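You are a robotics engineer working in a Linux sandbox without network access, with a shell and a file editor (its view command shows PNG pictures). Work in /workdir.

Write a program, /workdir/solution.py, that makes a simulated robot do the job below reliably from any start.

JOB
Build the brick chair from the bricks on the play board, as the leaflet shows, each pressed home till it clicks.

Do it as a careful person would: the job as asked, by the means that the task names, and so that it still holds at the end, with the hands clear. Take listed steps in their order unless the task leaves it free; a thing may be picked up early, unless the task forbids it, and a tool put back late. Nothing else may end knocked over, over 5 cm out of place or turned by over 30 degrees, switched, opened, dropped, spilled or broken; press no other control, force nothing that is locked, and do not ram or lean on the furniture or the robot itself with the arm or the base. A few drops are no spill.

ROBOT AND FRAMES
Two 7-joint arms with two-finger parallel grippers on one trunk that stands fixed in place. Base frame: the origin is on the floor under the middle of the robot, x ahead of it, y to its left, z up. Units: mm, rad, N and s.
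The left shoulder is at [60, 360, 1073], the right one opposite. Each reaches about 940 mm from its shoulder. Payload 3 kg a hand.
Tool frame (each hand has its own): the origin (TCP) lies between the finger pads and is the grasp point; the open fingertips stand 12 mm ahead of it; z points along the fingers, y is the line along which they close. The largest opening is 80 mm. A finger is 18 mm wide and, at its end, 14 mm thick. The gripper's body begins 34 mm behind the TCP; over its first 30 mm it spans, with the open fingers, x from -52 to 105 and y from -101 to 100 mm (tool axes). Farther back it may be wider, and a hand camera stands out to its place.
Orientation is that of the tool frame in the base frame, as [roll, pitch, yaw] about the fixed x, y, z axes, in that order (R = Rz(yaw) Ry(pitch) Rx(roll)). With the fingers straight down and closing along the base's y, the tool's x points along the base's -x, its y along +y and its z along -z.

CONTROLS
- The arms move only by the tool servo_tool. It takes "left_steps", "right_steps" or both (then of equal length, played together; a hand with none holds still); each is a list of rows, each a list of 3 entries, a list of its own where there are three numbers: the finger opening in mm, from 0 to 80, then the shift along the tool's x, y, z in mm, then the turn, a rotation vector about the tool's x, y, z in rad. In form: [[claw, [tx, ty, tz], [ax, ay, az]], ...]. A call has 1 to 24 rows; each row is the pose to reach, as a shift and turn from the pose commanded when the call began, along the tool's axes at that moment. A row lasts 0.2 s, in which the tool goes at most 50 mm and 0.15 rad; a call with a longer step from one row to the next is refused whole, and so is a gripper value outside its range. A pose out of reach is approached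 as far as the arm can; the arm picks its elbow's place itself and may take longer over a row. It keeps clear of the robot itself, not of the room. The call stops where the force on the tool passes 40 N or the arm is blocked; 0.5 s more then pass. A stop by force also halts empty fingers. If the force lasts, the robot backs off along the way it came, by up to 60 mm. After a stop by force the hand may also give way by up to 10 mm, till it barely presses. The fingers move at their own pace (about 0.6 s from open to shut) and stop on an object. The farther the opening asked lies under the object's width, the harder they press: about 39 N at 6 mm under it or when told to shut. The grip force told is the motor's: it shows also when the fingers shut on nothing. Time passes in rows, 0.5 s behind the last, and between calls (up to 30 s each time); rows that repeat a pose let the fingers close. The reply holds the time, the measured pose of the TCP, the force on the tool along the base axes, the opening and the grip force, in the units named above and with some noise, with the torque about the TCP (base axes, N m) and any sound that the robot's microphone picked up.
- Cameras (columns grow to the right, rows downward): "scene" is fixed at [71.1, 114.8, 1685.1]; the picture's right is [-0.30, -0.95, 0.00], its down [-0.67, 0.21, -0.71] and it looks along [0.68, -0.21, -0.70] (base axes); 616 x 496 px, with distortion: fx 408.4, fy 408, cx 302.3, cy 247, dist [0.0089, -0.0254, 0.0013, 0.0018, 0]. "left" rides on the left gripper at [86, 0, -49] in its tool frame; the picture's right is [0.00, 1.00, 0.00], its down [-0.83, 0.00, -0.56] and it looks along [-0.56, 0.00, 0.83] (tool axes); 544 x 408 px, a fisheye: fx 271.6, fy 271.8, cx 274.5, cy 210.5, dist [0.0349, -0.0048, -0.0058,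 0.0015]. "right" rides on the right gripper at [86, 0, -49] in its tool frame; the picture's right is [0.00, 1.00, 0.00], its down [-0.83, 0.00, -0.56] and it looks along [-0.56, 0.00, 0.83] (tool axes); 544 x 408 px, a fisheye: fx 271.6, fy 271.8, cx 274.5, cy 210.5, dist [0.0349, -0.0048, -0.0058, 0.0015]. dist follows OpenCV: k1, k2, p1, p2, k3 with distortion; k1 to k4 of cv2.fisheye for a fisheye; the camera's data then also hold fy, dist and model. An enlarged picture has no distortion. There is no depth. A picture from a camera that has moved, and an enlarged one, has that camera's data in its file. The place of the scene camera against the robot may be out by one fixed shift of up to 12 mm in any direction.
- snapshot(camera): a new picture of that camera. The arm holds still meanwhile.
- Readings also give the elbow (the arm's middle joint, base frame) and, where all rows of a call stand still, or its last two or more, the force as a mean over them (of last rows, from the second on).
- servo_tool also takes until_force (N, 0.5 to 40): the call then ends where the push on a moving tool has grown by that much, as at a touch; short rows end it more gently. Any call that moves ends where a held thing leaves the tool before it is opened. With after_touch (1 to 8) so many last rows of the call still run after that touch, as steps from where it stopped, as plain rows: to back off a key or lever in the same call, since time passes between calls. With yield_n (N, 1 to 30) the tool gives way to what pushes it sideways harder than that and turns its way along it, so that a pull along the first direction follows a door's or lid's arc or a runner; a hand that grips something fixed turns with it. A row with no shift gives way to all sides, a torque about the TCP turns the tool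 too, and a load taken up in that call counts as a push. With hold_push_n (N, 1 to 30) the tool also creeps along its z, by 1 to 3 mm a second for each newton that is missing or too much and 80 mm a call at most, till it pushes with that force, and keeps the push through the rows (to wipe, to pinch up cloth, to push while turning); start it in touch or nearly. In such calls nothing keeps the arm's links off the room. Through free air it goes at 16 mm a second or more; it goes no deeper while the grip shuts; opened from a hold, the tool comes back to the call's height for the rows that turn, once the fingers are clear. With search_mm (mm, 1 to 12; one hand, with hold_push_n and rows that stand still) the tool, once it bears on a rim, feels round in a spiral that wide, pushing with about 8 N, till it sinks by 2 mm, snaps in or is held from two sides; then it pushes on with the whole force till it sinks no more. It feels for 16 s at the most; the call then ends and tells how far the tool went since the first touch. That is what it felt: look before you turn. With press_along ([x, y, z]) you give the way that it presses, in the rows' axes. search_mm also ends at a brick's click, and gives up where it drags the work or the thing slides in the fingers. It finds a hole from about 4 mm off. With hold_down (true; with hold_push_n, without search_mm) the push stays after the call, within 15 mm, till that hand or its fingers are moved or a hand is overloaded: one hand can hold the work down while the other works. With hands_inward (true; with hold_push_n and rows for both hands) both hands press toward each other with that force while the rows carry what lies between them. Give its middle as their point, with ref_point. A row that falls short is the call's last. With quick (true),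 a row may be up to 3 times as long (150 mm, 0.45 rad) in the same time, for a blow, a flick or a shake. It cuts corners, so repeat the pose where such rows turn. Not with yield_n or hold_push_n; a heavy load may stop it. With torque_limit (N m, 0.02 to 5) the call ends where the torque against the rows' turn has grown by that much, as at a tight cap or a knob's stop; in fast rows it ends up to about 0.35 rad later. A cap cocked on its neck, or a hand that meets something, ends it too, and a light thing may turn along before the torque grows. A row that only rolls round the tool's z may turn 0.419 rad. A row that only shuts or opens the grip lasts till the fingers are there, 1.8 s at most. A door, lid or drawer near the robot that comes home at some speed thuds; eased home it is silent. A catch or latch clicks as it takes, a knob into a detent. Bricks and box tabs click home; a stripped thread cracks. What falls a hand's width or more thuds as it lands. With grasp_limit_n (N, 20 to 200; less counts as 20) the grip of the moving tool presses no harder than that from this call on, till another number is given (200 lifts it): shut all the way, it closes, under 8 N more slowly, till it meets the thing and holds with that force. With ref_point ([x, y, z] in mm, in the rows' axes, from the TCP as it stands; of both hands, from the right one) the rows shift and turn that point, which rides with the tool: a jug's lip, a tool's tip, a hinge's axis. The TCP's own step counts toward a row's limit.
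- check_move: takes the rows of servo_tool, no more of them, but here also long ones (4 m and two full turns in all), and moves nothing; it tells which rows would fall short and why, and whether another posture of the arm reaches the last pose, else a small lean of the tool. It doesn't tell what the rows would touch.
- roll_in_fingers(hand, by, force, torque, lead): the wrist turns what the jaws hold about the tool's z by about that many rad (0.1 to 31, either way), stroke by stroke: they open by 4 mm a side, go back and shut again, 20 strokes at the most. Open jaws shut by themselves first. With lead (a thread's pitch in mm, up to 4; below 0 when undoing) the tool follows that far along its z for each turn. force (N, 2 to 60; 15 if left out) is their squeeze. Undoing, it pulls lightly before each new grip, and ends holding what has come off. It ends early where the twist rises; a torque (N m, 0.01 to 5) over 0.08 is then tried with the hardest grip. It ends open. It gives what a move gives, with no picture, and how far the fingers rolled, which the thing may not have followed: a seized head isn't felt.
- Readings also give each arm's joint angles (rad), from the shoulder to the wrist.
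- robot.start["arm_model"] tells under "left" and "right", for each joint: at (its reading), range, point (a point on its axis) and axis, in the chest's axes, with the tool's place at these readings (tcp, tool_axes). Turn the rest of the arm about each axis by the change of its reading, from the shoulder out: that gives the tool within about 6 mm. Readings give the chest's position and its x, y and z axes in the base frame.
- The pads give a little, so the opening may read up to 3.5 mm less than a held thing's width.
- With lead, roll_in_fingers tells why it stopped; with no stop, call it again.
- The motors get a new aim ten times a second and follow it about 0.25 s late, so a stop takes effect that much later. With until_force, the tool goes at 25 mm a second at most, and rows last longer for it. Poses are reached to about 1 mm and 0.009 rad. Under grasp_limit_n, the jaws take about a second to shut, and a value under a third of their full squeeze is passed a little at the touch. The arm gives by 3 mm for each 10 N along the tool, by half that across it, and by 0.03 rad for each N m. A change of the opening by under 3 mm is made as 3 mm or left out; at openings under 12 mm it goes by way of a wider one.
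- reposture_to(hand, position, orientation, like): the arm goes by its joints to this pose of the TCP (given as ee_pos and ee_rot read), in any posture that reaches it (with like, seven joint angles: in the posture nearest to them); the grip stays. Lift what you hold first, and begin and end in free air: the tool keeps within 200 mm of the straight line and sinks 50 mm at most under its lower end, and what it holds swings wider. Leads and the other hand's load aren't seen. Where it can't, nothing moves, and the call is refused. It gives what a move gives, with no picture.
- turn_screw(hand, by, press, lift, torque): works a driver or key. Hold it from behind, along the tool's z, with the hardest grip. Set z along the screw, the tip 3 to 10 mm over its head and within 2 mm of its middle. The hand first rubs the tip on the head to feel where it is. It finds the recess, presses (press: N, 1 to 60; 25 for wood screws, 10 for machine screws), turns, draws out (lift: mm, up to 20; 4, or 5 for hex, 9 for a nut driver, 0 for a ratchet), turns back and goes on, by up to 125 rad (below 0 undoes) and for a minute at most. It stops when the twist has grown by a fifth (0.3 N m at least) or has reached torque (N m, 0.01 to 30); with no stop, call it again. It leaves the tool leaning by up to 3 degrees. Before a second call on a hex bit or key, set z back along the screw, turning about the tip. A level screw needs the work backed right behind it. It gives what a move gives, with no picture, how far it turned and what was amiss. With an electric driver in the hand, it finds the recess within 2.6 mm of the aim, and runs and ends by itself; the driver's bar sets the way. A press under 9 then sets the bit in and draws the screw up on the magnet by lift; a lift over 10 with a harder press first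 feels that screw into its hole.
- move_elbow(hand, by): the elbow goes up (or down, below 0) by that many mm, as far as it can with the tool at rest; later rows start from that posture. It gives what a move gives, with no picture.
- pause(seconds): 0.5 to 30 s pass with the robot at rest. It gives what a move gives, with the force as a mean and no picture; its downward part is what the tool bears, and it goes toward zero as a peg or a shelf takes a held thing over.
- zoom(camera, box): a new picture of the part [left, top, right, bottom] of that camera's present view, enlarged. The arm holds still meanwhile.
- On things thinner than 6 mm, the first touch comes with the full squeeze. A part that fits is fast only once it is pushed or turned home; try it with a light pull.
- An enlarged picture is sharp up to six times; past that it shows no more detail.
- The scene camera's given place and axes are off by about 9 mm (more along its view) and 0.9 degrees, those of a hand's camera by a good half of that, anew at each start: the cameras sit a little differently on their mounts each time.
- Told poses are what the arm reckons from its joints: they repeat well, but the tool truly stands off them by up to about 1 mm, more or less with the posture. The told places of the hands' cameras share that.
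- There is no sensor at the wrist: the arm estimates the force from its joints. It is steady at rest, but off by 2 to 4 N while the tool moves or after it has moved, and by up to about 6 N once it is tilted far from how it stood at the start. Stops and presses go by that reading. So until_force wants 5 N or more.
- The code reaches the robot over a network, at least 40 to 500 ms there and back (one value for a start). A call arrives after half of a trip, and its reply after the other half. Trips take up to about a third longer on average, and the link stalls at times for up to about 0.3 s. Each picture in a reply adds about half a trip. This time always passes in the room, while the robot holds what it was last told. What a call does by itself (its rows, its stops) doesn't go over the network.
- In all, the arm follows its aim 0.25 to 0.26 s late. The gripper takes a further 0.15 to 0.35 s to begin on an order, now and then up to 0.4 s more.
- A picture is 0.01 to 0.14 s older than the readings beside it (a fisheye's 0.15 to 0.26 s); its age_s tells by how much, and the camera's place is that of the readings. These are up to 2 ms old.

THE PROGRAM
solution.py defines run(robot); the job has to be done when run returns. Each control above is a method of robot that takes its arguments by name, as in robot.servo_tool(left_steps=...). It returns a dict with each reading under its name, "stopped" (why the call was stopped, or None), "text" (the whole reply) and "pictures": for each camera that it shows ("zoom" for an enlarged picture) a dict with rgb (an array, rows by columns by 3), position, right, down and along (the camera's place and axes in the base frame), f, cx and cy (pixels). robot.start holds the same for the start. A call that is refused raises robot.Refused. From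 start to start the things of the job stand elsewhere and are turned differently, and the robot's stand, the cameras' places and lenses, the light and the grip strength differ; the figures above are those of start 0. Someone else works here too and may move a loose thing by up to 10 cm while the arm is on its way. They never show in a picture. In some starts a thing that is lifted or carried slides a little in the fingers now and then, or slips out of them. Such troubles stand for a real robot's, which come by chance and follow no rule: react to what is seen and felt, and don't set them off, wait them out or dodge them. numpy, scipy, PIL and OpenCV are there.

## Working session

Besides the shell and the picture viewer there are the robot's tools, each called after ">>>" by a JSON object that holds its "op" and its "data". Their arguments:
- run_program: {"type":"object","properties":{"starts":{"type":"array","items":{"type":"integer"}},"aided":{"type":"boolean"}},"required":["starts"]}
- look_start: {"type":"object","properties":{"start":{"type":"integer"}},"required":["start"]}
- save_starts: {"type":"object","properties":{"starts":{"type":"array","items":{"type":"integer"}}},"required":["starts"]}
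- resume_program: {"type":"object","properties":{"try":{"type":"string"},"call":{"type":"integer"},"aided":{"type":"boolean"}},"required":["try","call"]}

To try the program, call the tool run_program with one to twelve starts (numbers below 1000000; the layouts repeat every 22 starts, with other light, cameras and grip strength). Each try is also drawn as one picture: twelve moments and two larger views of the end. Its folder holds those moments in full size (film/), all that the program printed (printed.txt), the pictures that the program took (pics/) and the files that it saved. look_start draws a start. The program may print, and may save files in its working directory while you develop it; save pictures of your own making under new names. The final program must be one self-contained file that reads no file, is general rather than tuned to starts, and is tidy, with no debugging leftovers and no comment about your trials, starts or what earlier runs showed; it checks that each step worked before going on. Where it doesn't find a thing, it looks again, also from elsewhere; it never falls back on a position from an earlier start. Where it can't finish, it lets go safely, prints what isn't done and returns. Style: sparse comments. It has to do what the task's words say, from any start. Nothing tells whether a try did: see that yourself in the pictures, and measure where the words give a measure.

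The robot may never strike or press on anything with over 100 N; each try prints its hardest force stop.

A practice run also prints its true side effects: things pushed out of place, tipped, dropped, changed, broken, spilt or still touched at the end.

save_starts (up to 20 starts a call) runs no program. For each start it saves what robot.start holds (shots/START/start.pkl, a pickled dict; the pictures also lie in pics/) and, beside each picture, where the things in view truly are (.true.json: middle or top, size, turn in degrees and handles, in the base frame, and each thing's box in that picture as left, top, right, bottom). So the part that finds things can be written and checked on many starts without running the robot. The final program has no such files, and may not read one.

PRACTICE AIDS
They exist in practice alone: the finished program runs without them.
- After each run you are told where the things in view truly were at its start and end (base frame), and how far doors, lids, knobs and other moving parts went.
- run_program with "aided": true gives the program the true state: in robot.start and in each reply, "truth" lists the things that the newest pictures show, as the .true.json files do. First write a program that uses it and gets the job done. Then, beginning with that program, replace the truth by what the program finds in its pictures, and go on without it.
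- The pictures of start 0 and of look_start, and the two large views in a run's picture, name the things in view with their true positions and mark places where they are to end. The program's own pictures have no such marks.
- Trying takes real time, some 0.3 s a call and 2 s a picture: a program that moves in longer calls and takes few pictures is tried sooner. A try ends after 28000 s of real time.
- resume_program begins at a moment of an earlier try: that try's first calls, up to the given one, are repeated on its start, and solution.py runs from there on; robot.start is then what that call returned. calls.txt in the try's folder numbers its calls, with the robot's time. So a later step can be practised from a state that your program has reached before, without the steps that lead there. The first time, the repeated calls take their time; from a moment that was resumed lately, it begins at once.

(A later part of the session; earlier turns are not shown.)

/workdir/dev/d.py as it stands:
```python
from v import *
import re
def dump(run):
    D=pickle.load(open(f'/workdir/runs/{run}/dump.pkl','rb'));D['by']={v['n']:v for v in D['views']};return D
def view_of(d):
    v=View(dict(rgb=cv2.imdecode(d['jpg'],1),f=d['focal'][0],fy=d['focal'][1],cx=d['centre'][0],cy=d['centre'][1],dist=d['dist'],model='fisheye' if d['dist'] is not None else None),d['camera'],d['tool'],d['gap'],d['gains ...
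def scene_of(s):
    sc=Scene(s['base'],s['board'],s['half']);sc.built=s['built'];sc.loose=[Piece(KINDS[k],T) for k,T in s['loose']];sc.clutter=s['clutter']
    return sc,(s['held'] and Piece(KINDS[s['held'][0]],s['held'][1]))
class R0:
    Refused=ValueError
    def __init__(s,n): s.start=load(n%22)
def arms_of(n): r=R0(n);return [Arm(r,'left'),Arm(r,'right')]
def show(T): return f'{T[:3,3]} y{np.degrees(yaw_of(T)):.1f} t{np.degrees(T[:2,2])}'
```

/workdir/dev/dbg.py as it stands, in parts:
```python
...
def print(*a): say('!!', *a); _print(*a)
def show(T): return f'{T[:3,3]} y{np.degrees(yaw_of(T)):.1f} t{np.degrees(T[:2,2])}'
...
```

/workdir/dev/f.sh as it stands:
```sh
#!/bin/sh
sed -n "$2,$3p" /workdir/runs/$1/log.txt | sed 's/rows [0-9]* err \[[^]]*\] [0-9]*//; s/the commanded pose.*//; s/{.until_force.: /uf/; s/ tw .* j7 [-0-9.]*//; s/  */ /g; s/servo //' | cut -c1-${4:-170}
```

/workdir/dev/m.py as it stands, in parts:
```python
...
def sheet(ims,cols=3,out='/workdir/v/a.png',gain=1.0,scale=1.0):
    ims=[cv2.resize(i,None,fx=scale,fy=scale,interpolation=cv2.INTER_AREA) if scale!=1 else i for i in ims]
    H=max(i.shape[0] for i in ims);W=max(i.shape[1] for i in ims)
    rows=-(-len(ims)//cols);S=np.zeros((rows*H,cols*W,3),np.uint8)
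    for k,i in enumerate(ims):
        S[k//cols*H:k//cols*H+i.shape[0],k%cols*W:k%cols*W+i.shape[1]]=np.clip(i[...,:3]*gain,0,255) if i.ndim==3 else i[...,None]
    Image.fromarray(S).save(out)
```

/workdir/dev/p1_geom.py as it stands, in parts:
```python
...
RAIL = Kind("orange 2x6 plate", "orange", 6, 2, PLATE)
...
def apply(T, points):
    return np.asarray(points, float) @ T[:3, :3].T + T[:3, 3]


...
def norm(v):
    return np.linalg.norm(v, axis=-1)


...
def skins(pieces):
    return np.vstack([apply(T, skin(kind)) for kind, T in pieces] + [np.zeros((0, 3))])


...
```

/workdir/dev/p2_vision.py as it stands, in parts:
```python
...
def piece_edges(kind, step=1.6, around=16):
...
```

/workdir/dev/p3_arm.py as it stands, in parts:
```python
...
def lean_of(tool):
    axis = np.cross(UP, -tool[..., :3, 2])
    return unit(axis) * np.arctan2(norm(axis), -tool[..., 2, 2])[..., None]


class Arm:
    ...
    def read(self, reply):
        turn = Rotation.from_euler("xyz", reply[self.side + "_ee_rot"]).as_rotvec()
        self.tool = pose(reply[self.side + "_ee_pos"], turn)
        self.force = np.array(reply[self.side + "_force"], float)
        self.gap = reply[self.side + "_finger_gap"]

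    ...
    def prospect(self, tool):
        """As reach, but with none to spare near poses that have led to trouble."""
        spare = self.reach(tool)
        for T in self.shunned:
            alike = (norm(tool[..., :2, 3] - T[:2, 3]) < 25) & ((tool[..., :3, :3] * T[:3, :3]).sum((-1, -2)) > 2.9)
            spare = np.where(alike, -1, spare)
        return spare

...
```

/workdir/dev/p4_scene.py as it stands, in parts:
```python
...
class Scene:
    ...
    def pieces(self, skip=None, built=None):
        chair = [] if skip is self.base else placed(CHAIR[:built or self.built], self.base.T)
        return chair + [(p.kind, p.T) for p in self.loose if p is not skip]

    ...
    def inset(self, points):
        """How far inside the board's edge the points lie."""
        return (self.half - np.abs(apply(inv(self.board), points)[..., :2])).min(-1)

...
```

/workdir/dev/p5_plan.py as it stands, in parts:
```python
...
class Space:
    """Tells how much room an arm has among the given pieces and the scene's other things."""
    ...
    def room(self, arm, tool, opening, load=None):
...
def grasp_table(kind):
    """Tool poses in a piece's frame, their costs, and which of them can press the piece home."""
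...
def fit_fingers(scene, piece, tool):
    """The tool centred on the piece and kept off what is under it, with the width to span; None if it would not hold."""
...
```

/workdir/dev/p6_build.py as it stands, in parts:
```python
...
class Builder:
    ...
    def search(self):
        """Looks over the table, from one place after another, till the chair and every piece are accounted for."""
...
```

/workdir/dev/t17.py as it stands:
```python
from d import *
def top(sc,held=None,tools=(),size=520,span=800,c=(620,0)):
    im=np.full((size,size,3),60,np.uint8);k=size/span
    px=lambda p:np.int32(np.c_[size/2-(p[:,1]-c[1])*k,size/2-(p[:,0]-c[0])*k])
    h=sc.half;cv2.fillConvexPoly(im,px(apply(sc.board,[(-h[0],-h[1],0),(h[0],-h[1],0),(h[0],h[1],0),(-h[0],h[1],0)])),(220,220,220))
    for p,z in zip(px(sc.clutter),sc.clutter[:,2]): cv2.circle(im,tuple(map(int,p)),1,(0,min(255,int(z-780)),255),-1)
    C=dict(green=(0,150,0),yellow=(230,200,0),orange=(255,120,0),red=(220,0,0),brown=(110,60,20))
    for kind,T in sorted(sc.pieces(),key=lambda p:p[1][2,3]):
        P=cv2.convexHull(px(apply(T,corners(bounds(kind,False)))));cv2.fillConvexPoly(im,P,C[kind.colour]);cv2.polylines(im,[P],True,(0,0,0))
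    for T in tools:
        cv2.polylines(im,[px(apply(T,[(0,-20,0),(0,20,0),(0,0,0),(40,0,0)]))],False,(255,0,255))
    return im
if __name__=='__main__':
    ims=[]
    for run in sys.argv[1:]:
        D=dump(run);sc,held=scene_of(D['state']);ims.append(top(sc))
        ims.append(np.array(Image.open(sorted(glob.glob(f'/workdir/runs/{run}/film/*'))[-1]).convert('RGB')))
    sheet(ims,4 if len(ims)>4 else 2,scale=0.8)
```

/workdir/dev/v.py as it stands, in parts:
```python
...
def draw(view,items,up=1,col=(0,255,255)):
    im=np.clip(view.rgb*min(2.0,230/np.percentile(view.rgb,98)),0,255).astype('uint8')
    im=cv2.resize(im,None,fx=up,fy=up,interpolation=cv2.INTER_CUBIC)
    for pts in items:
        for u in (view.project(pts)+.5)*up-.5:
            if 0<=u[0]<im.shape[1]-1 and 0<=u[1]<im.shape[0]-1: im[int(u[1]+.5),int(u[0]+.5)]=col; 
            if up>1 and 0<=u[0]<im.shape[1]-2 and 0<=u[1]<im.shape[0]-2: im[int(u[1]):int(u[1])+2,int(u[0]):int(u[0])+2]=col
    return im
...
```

View /workdir/v/a.png

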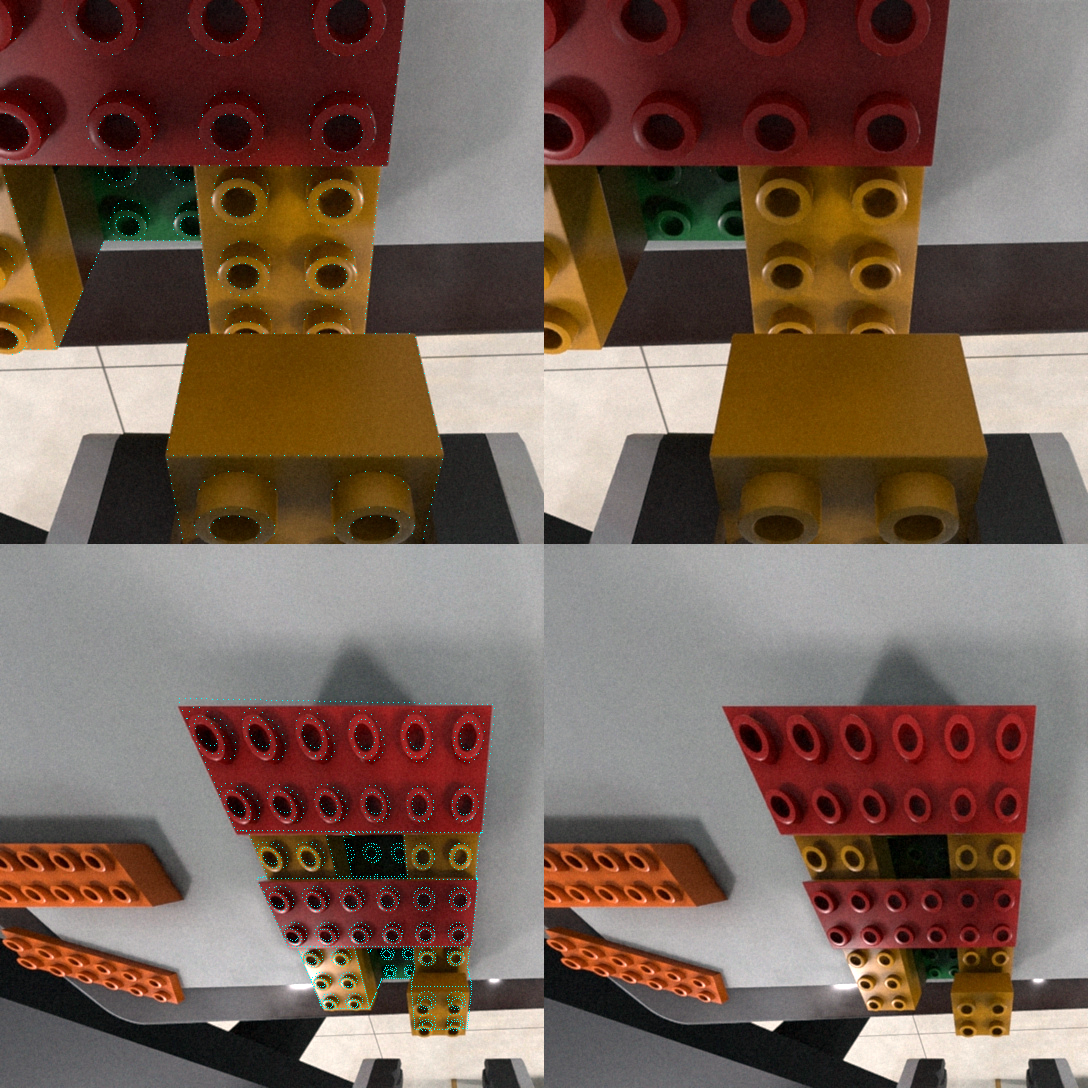

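```bash
cd /workdir/dev; cat > ps2.py <<'E'
import re,sys,glob,numpy as np
rows=[]
for f in sorted(glob.glob('/workdir/runs/01[345]_*/log.txt')):
    L=open(f).read().split('\n');cur=None
    for l in L:
        if l.startswith('> press_home'): cur=[]
        elif l.startswith('PRESS') and cur is not None:
            rows.append((f.split('/')[3],int(l.split()[1]),cur));cur=None
        elif cur is not None and 'REL' in l:
            F=np.array(re.search(r'F\[([^\]]*)\]',l)[1].split(),float);R=np.array(re.search(r'REL \[([^\]]*)\]',l)[1].split(),float)
            cur.append((F[2],*R,'click' in l,'search_mm' in l))
import pickle;pickle.dump(rows,open('/tmp/ps2.pkl','wb'))
ok=[];bad=[]
for run,b,cur in rows:
    # bear-down sequences
    i=0;c=cur
    while i<len(c):
        if c[i][3]<4.9 and i+1<len(c) and c[i+1][3]<4.9 and not c[i][5] and not c[i+1][5]:
            j=i
            while j+1<len(c) and c[j+1][3]<4.9 and not c[j+1][5] and not c[j][4]: j+=1
            s=c[i:j+1];(ok if s[-1][4] else bad).append((run,b,s));i=j+1
            if s[-1][4]: break
        else: i+=1
print(len(rows),len(ok),len(bad))
def zs(s): return [x[3] for x in s if not x[4]]
h=lambda v:' '.join(f'{a:.1f}:{n}' for a,n in zip(np.arange(1,5,.2),np.histogram(v,np.arange(1,5.1,.2))[0]) if n)
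for name,S in (('ok',ok),('bad',bad)):
    print(name,'first',h([zs(s)[0] for _,_,s in S if zs(s)]))
    print(name,'second',h([zs(s)[1] for _,_,s in S if len(zs(s))>1]))
    print(name,'mean2-3',h([np.mean(zs(s)[1:3]) for _,_,s in S if len(zs(s))>1]))
print('click force',np.percentile([s[-2][0] for _,_,s in ok],[0,10,50,90,97,100]))
for run,b,s in bad: print(run,b,' '.join(f'{x[0]:.0f}:{x[3]:.1f}' for x in s))
print()
for run,b,s in ok:
    if np.mean(zs(s)[:3])>3.55: print(run,b,' '.join(f'{x[0]:.0f}:{x[3]:.1f}' for x in s))
E
python3 ps2.py
```

```text
328 276 59
ok first 2.0:1 2.2:2 2.4:2 2.6:11 2.8:39 3.0:75 3.2:76 3.4:35 3.6:25 3.8:9
ok second 2.0:4 2.2:3 2.4:9 2.6:39 2.8:62 3.0:72 3.2:42 3.4:25 3.6:14 3.8:5
ok mean2-3 1.0:1 1.2:1 1.4:7 1.6:10 1.8:13 2.0:17 2.2:9 2.4:17 2.6:33 2.8:48 3.0:58 3.2:31 3.4:19 3.6:9 3.8:2
bad first 2.2:1 3.4:2 3.6:17 3.8:11 4.0:12 4.2:10 4.4:1 4.6:2 4.8:2
bad second 3.4:2 3.6:18 3.8:9 4.0:15 4.2:6 4.4:3 4.6:2 4.8:2
bad mean2-3 3.4:2 3.6:15 3.8:12 4.0:15 4.2:6 4.4:3 4.6:2 4.8:2
click force [ 4.9  7.9 11.4 20.9 23.  30.1]
013_start0 1 13:4.2 17:4.4 21:4.4 25:4.4 29:4.4 32:4.2
013_start0 12 10:4.3 16:4.3 18:4.2 22:4.2 27:4.2 31:4.2
013_start0 12 12:4.1 16:4.0 20:4.1 23:4.1 27:4.1 31:4.0
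013_start0 12 10:4.0 14:4.0 18:4.0 22:4.0 26:3.9 29:4.1 33:4.1
013_start1 7 6:3.5 10:3.5 15:3.5 21:3.5 26:3.5 28:3.5 34:3.4
013_start1 8 9:3.7 15:3.7 20:3.7 22:3.6 28:3.5 34:3.4
013_start1 8 15:-0.3 20:-0.3 25:-0.3 32:-0.4 37:-0.5
014_start15 2 5:4.2 4:4.2
014_start15 2 5:4.2 4:4.2
014_start15 2 4:4.1 1:4.1
014_start15 2 7:4.2 3:4.2
014_start15 2 5:3.7 8:3.7 11:3.6 15:3.6 18:3.8 21:3.6 25:3.6 29:3.5 32:3.5 4:3.7
014_start15 2 10:3.7 14:3.7 17:3.7 20:3.7 24:3.7 28:3.4 32:3.4 34:3.4
014_start15 2 5:4.1 4:4.1
014_start15 2 2:4.2 2:4.2
014_start15 2 2:4.4 1:4.5
014_start15 2 5:4.1 2:4.1
014_start15 2 5:4.3 2:4.3
014_start15 2 4:4.0 1:4.1
014_start15 2 4:4.2 3:4.1
014_start15 3 5:3.8 8:3.8 12:3.8 16:3.9 20:3.9 24:3.9 27:3.9 32:3.8 36:3.7 3:3.8
014_start15 11 5:4.3 4:4.3
014_start15 11 6:4.6 2:4.7
014_start15 11 5:4.3 3:4.4
014_start18 1 4:4.2 -0:4.2
014_start18 2 5:4.3 4:4.0
014_start18 3 3:3.8 6:3.8 10:3.8 13:3.6 16:3.6 20:3.6 23:3.6 26:3.6 30:3.6 33:3.6 1:4.0
014_start18 3 3:3.8 6:3.7 9:3.8 13:4.0 16:4.0 20:4.0 23:4.0 26:4.0 30:4.0 33:3.9 2:3.8
014_start18 3 10:4.0 13:3.9 17:3.8 19:3.8 23:3.8 26:3.8 29:3.8 33:3.8
014_start18 3 4:3.8 6:3.8 9:3.8 12:3.8 15:3.8 19:3.7 23:3.7 26:3.8 29:3.7 32:3.7 3:3.8
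014_start18 5 2:3.7 6:3.7 9:3.7 13:3.7 16:3.7 20:3.5 24:3.5 28:3.5 31:3.5 35:3.4 3:3.5
014_start18 9 3:3.8 7:3.8 10:3.8 13:3.8 17:3.7 21:3.9 24:3.9 28:3.7 31:3.7 35:3.6 2:4.1
014_start19 6 4:3.9 1:4.0
014_start19 9 5:4.1 2:4.1
014_start19 9 12:3.8 14:3.8 18:3.8 21:3.7 23:3.7 27:3.8 30:3.8 33:3.7
014_start19 13 4:4.0 0:4.0
014_start3 4 6:4.7 0:4.8
014_start3 11 7:4.8 1:4.8
014_start6 3 4:3.7 6:3.7 10:3.9 13:3.9 17:3.7 20:3.7 24:3.7 27:3.7 31:3.5 34:3.5 1:3.5
014_start6 10 9:4.4 5:4.5
014_start8 11 4:3.8 7:3.8 10:3.8 13:3.7 16:3.7 20:3.6 23:3.6 26:3.5 29:3.5 32:3.5 35:3.4 1:3.4
015_start1 1 6:3.7 12:3.6 19:3.6 26:4.0 31:3.9 3:4.1
015_start1 7 6:3.5 12:3.5 20:3.4 24:3.4 32:3.3 5:3.3
015_start1 8 7:3.8 15:3.7 22:3.6 29:3.5 38:3.5 8:3.6
015_start13 8 2:3.6 6:3.6 10:3.6 15:3.6 18:3.6 22:3.7 26:3.7 29:3.7 34:3.6 1:3.2
015_start16 2 5:3.7 11:3.7 16:4.0 20:4.0 26:3.9 31:3.7 4:3.7
015_start16 4 6:3.7 10:3.9 14:3.9 19:3.9 24:4.0 28:4.0 33:3.7 4:3.7
015_start16 6 4:3.8 7:3.8 13:3.8 16:3.8 22:3.7 27:3.6 31:3.4 1:3.8
015_start16 6 8:3.7 14:3.7 18:3.7 23:3.6 28:3.6 34:3.6
015_start16 9 9:4.8 13:4.7 18:4.5 22:4.5 27:4.6 31:4.6
015_start16 9 2:2.3 2:-0.6 6:-1.5 9:-1.8 14:-1.9 20:-1.9 24:-2.1 28:-2.4 32:-2.1
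015_start18 5 3:3.7 9:3.7 12:3.7 17:3.7 22:3.7 26:3.7 31:3.6 2:3.6
015_start48 5 2:3.7 6:3.7 13:3.7 17:3.7 22:3.5 -0:2.8 1:2.8
015_start48 9 2:3.8 7:3.8 11:4.1 16:4.0 21:4.0 26:3.9 22:-1.4 26:-1.5 -2:-3.9
015_start54 4 6:4.2 4:4.3
015_start55 3 5:3.8 11:3.8 15:3.8 20:3.8 26:3.8 30:3.7 36:3.7 1:3.6
015_start55 12 5:3.8 12:3.7 17:3.7 24:3.8 31:3.7 3:3.8
015_start55 13 7:4.3 2:4.4
015_start6 7 5:3.7 9:3.8 14:3.8 19:3.8 23:3.8 28:3.6 33:3.6 1:3.1

013_start0 7 3:3.7 8:3.6 12:3.6 16:3.4 19:3.1 19:0.5
014_start15 4 4:3.8 7:3.8 11:3.8 14:3.9 18:3.9 13:-0.4
014_start15 7 3:3.6 7:3.6 10:3.6 14:3.6 17:3.6 20:3.6 23:3.6 27:3.5 30:3.5 25:-0.8
014_start15 13 6:3.7 10:3.6 11:3.5 10:1.1 14:0.8
014_start15 14 4:3.8 6:3.7 9:3.6 12:3.5 16:3.8 18:3.6 18:0.2
014_start19 13 3:3.8 7:3.8 8:3.8 10:3.7 13:3.7 16:3.7 18:3.6 20:3.6 22:3.5 25:3.2 20:-1.9
014_start19 14 4:3.7 8:3.7 11:3.6 14:3.5 17:3.3 19:3.2 22:3.1 21:0.4
014_start21 14 4:3.7 8:3.6 12:3.5 17:3.3 20:2.5 20:0.5 24:0.3
014_start3 5 4:3.7 8:3.6 12:3.4 16:3.2 21:2.8 20:0.5
014_start3 14 2:3.8 6:3.8 10:3.7 14:3.6 18:3.4 21:3.2 20:0.5
014_start5 5 3:3.9 6:3.8 10:3.6 12:2.8 14:2.8 18:2.6 15:0.2 20:0.1 23:-0.1
014_start5 12 5:3.8 8:3.8 12:3.8 15:3.8 19:3.8 23:3.8 9:1.0 2:-0.7
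014_start8 7 6:3.8 8:3.8 11:3.8 14:3.7 18:3.6 21:3.6 24:3.6 20:-0.2 22:-0.3 26:-0.5
015_start16 7 5:3.8 9:3.7 13:3.6 15:2.5 16:-0.0
015_start46 6 4:3.8 9:3.8 14:3.5 18:3.3 20:0.5
015_start46 7 5:3.9 10:3.6 14:3.5 20:3.2 19:0.6
015_start46 11 3:3.8 9:3.7 14:3.4 18:3.0 20:0.4
015_start48 11 4:3.8 7:3.6 11:3.4 15:3.1 14:0.3
015_start53 6 -0:3.8 5:3.6 11:3.3 14:3.1 16:0.2
```

```bash
cd /workdir/dev; for r in 014_start19 015_start1 015_start13 015_start54 015_start44 015_start46 015_start53 015_start55 015_start6 015_start18; do for n in $(grep -n "did not get round" ../runs/$r/log.txt | cut -d: -f1); do echo == $r; ./f.sh $r $((n-9)) $n 200 | grep -v "t[0-9.]* .*g5[0-9]"; done; done; grep -h '^!!' ../runs/015_*/log.txt | sort | uniq -c | sort -rn
```

```text
== 014_start19
ASTRAY 10 0.7
> pick [built 11, cpu 53] G(orange 2x6 plate [528.31 -28.66 790.11] y134.6 t[-0.19 -0.64] right cost 7 open 46 direct True lean [ 0.64 -0.19] spare 231) 
 #543 r t704.4 [528.4 -28. 852.7] F[ 2.7 -0.7 2.3] g49.9 
 fit #545 locate orange 2x6 plate+0 w10 s=0.88 [528.18 -24.33 789.37] y134.4 t[-0.31 -0.07] d[-0.13 4.33 -0.74]
 #547 r t707.3 [527.9 -24.1 830.8] F[ 0.7 -0.6 1.1] g45.8 
 #548 r t709.6 [528.2 -23.9 801.2] F[0.7 0.6 3.9] g45.8 uf9} 
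 #549 r t710.7 [527.8 -24. 801.9] F[0.1 0.2 2. ] g36.1 stopped in row 1 (right hand): the force on the tool passed its limit at 40 N (the readings are from after the stop); 
 #550 r t712.0 [527.8 -24. 801.9] F[0. 0.2 2.1] g46.1 
 #551 r t713.6 [528.2 -23.8 851.2] F[0.2 0.3 2. ] g46.1 
!! Trying again: the fingers did not get round the orange 2x6 plate
== 015_start1
> clear_away [built 5, cpu 72] orange 2x6 plate [574.86 343.53 780.41] y4.2 t[0.4 0.12]
> pick [built 5, cpu 73] G(orange 2x6 plate [574.86 343.53 780.41] y4.2 t[0.4 0.12] left cost 32 open 46 direct False lean [-1.38 17.55] spare 187) 
 fit #245 locate orange 2x6 plate+0 w10 s=0.78 [575.99 342.9 780.67] y4.1 t[0.29 0.19] d[ 1.13 -0.63 0.27]
 #247 l t316.5 [612. 346.6 827.5] F[-1.2 -0.5 1.3] g46.0 
 #248 l t317.4 [612.3 344.6 827.4] F[-0.9 -1.9 1.7] g46.0 
 #249 l t319.5 [612. 344.2 802.9] F[ 0.3 -1.2 1.6] g46.0 uf9} stopped in row 8 (left hand): the force on the tool changed by as much as was asked; 
 #250 l t320.3 [611.9 344.2 802.9] F[-0.2 -1.1 1.3] g46.0 
 #251 l t321.9 [611.5 344.1 852.9] F[-1.2 -1.4 1.4] g46.0 
!! Trying again: the fingers did not get round the orange 2x6 plate
== 015_start13
ASTRAY 7 0.3
> pick [built 8, cpu 46] G(red 2x6 plate [756.02 83.34 788.28] y131.2 t[ 0.32 -0.49] left cost 51 open 38 direct True lean [-12.45 -11. ] spare 102) 
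 #337 r t455.4 [ 329.2 -478.8 1178.9] F[-0.9 -0.6 0.6] g35.6 
 #339 l t460.0 [754.4 82.9 853.2] F[-1.8 -0.9 -2.1] g49.6 
 fit #341 locate red 2x6 plate+0 w10 s=0.84 [757.29 83.24 789.85] y131.0 t[-0.13 -0.27] d[ 1.27 -0.09 1.57]
 #343 l t463.6 [755.5 85.4 834.6] F[-0.8 -0.3 -0.3] g37.6 
 #344 l t465.7 [756.4 84.2 819.2] F[ 0.1 -3.4 1.7] g37.6 uf9} stopped in row 7 (left hand): the force on the tool changed by as much as was asked; 
 #345 l t466.7 [756.5 84.6 819.5] F[-0.8 -2. 2.3] g37.6 
 #346 l t468.4 [756.1 85.4 869.2] F[-0.6 -1.8 -1.3] g37.6 
!! Trying again: the fingers did not get round the red 2x6 plate
== 015_start54
ASTRAY 7 0.2
> pick [built 8, cpu 47] G(red 2x6 plate [627.11 129.6 788.96] y136.3 t[ 0.43 -0.41] right cost 19 open 46 direct True lean [0.41 0.43] spare 54) 
 #406 r t502.6 [627.3 130.1 851.4] F[ 0.8 -0.4 0. ] g49.7 
 fit #408 locate red 2x6 plate+0 w10 s=0.89 [626.86 129.63 789.27] y136.1 t[-0.31 -0.07] d[-0.24 0.03 0.31]
 #410 r t505.9 [627.5 129.1 832.2] F[0.2 0.2 0.2] g45.6 
 #411 r t508.2 [627.4 128.6 802.3] F[1.8 0. 3.2] g45.6 uf9} 
 #412 r t509.3 [627.1 128.4 802.8] F[ 0.8 -0.1 0.9] g39.8 stopped in row 1 (right hand): the force on the tool passed its limit at 40 N (the readings are from after the stop); 
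 #413 r t510.2 [627.1 128.4 802.5] F[0.8 0.1 1.1] g45.8 
 #414 r t511.9 [627.2 128.6 852.4] F[1.6 0.2 0. ] g45.8 
!! Trying again: the fingers did not get round the red 2x6 plate
     22 !! Trying again: no yellow 2x2 brick is to be seen
      9 !! The chair is built.
      2 !! Trying again: the yellow 2x2 brick is not home
      2 !! Trying again: the orange 2x6 plate lies less handy than it seemed
      2 !! Trying again: the fingers did not get round the red 2x6 plate
      2 !! Trying again: the brown 2x2 brick is not where it was seen
      2 !! Not done, as no yellow 2x2 brick is to be seen. Still to go on: yellow 2x2 brick, orange 2x6 brick
      1 !! Trying again: the yellow 2x8 brick lies less handy than it seemed
      1 !! Trying again: the yellow 2x8 brick is no longer between the fingers
      1 !! Trying again: the yellow 2x2 brick is no longer between the fingers
      1 !! Trying again: the right hand was stopped on its way: stopped in row 2 (right hand): the force on the tool passed its limit at 42 N (the readings are from after the stop); the commanded pose is now the measured one
      1 !! Trying again: the right hand finds no free way
      1 !! Trying again: the fingers did not get round the orange 2x6 plate
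```

```bash
cd /workdir/dev; n=$(grep -n "less handy" ../runs/015_start7/log.txt | head -1 | cut -d: -f1); ./f.sh 015_start7 $((n-12)) $((n+12)) 220; cat > t22.py <<'E'
from t19 import *
from t17 import top
D=dump('015_start7');
v=[v for v in D['views'] if v['state'] and any(k==4 and abs(T[2,2])<0.95 for k,T in v['state']['loose'])]
print([w['n'] for w in v][:12])
E
OMP_NUM_THREADS=1 python3 t22.py
```

```text
PRESS 4 0.1 7
> finish_part [built 4, cpu 43] 
 #248 l t300.4 [644. -26.6 814.9] F[-0.3 0.1 4.4] g31.0 
 #249 l t301.6 [643.9 -26.7 813.6] F[0.4 0.1 2.7] g36.0 
 #250 l t303.2 [643.7 -26.8 862.2] F[-0.5 0.1 1. ] g36.0 
 fit #252 locate green base plate+4 w10 s=0.67 [634.85 -84.47 789.86] y47.1 t[ 0.4 -0.26] d[-0.55 -0. 0.01]
 fit #252 astray brown 2x2 brick+0 w4 s=0.74 [644.19 -27.59 796.51] y47.0 t[ 0.1 -0.14] d[ 0.05 -0.03 0.05]
ASTRAY 4 0.2
> clear_away [built 5, cpu 44] orange 2x6 plate [497.83 -66.49 789.69] y136.5 t[-18.02 -20.44]
> pick [built 5, cpu 45] G(orange 2x6 plate [497.83 -66.49 789.69] y136.5 t[-18.02 -20.44] left cost 33 open 46 direct False lean [ 15.09 -12.82] spare 198) 
 #254 l t308.3 [482.7 -58.5 852.7] F[ 1.1 -0.4 1.9] g49.9 
 fit #256 locate orange 2x6 plate+0 w10 s=0.84 [499.2 -67.7 787.83] y136.6 t[-17.98 -20.11] d[ 1.37 -1.21 -1.86]
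!! Trying again: the orange 2x6 plate lies less handy than it seemed
> clear_away [built 5, cpu 46] orange 2x6 plate [499.2 -67.7 787.83] y136.6 t[-17.98 -20.11]
> slide [built 5, cpu 49] orange 2x6 plate [499.2 -67.7 787.83] y136.6 t[-17.98 -20.11] 
> slide [built 5, cpu 108] green base plate [634.85 -84.47 789.86] y47.1 t[ 0.4 -0.26] 
 #258 l t344.0 [ 330.1 479.4 1179.7] F[-2.2 -1.3 1.1] g49.9 
 #260 r t348.1 [633.6 -84.8 861.4] F[-1. 0.8 -1.9] g49.9 
 fit #262 locate green base plate+4 w10 s=0.71 [635.83 -81.01 788.85] y47.2 t[0.01 0.24] d[ 0.98 3.46 -1.02]
 #264 r t351.7 [635.9 -80.7 842.1] F[-1.3 1.1 -1.5] g0.0 
 #265 r t353.1 [635.8 -80.5 820.2] F[-0.6 1.1 -1.4] g0.0 
 #266 r t355.5 [636.1 -80.5 811.1] F[ 0.2 0.5 -2. ] g0.0 uf6} stopped in row 8 (right hand): the force on the tool changed by as much as was asked; 
 #267 r t356.7 [632.4 -92.6 810.8] F[3.4 4.6 9.4] g0.0 {'hold_push_n': 8, 'press_along': [-4.537386091851836e-16, 0.0015926529164864657, 0.9999987317275395]} 
 #268 r t358.0 [631. -95.2 820.4] F[-1.2 -0.4 -2.2] g0.0 
 #269 r t359.4 [629.7 -97.1 864.7] F[ 0.2 1.7 -1.3] g60.1 
[59, 60, 61, 62, 65, 66, 67, 68, 71, 74, 77, 80]
```

```bash
cd /workdir/dev; cat > t22.py <<'E'
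from t19 import *
from t17 import top
D=dump('015_start7');arms=arms_of(7)
sc,_=scene_of(D['by'][262]['state'])
p=[p for p in sc.loose if p.kind is RAIL][0];print(show(p.T),sc.inset(p.T[:3,3]),skins([(p.kind,p.T)])[:,2].min(),sc.board[2,3])
print([t for t in D['by'][256]['truth'] if 'orange' in t['name']])
space=Space(sc,sc.pieces(p));sp2=Space(sc,[])
local,cost,plain=grasp_table(p.kind)
for arm in arms:
    tools=p.T@local;sp=arm.prospect(tools);ok=(sp>5)&(norm(lean_of(tools))<.8);print(arm.side,ok.sum())
    R=[];n0=0
    for k in np.flatnonzero(ok):
        f=fit_fingers(sc,p,tools[k]);
        if f: R.append((space.room(arm,f[0],f[1]+6),sp2.room(arm,f[0],f[1]+6),cost[k],f[1],*np.degrees(lean_of(f[0]))[:2],f[0][2,3]-tools[k][2,3]))
    R=np.array(R);print(len(R));print(R[np.argsort(-R[:,0])[:6]] if len(R) else '')
v=view_of(D['by'][256]);ims=[top(sc,size=600,span=400,c=(560,-60)),draw(v,[apply(p.T,piece_edges(RAIL)[0])])]
sheet(ims,2)
E
OMP_NUM_THREADS=1 python3 t22.py
```

```text
[499.2  -67.7  787.83] y136.6 t[-17.98 -20.11] 0.0340492475373253 779.709593218255 787.7792365005055
[{'name': 'orange two-by-six building plate', 'centre': [497.0, -68.0, 793.0], 'size': [96.0, 32.0, 11.0], 'yaw': 137.0, 'tilt': 28, 'foot_top_z': [780.0, 805.0]}, {'name': 'orange two-by-six brick', 'centre': [544.0, 71.0, 801.0], 'size': [96.0, 32.0, 23.0], 'yaw': -12.0, 'tilt': 0, 'foot_top_z': [789.0, 812.0]}]
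left 1053
6
[[-10.71 -10.71  68.5   32.1  -22.12 -37.45   0.4 ]
 [-11.45 -11.45  60.9   32.1  -22.12 -37.45   0.4 ]
 [-12.88 -12.88  60.9   32.1   37.32  25.36   0.4 ]
 [-38.73 -38.73  68.5   32.1  -22.12 -37.45   0.4 ]
 [-39.47 -39.47  60.9   32.1  -22.12 -37.45   0.4 ]
 [-42.09 -42.09  60.9   32.1   37.32  25.36   0.4 ]]
right 1179
8
[[-10.71 -10.71  68.5   32.1  -22.12 -37.45   0.4 ]
 [-11.45 -11.45  60.9   32.1  -22.12 -37.45   0.4 ]
 [-12.88 -12.88  60.9   32.1   37.32  25.36   0.4 ]
 [-17.72 -13.62  68.5   32.1   37.32  25.36   0.4 ]
 [-38.73 -38.73  68.5   32.1  -22.12 -37.45   0.4 ]
 [-39.47 -39.47  60.9   32.1  -22.12 -37.45   0.4 ]]
```

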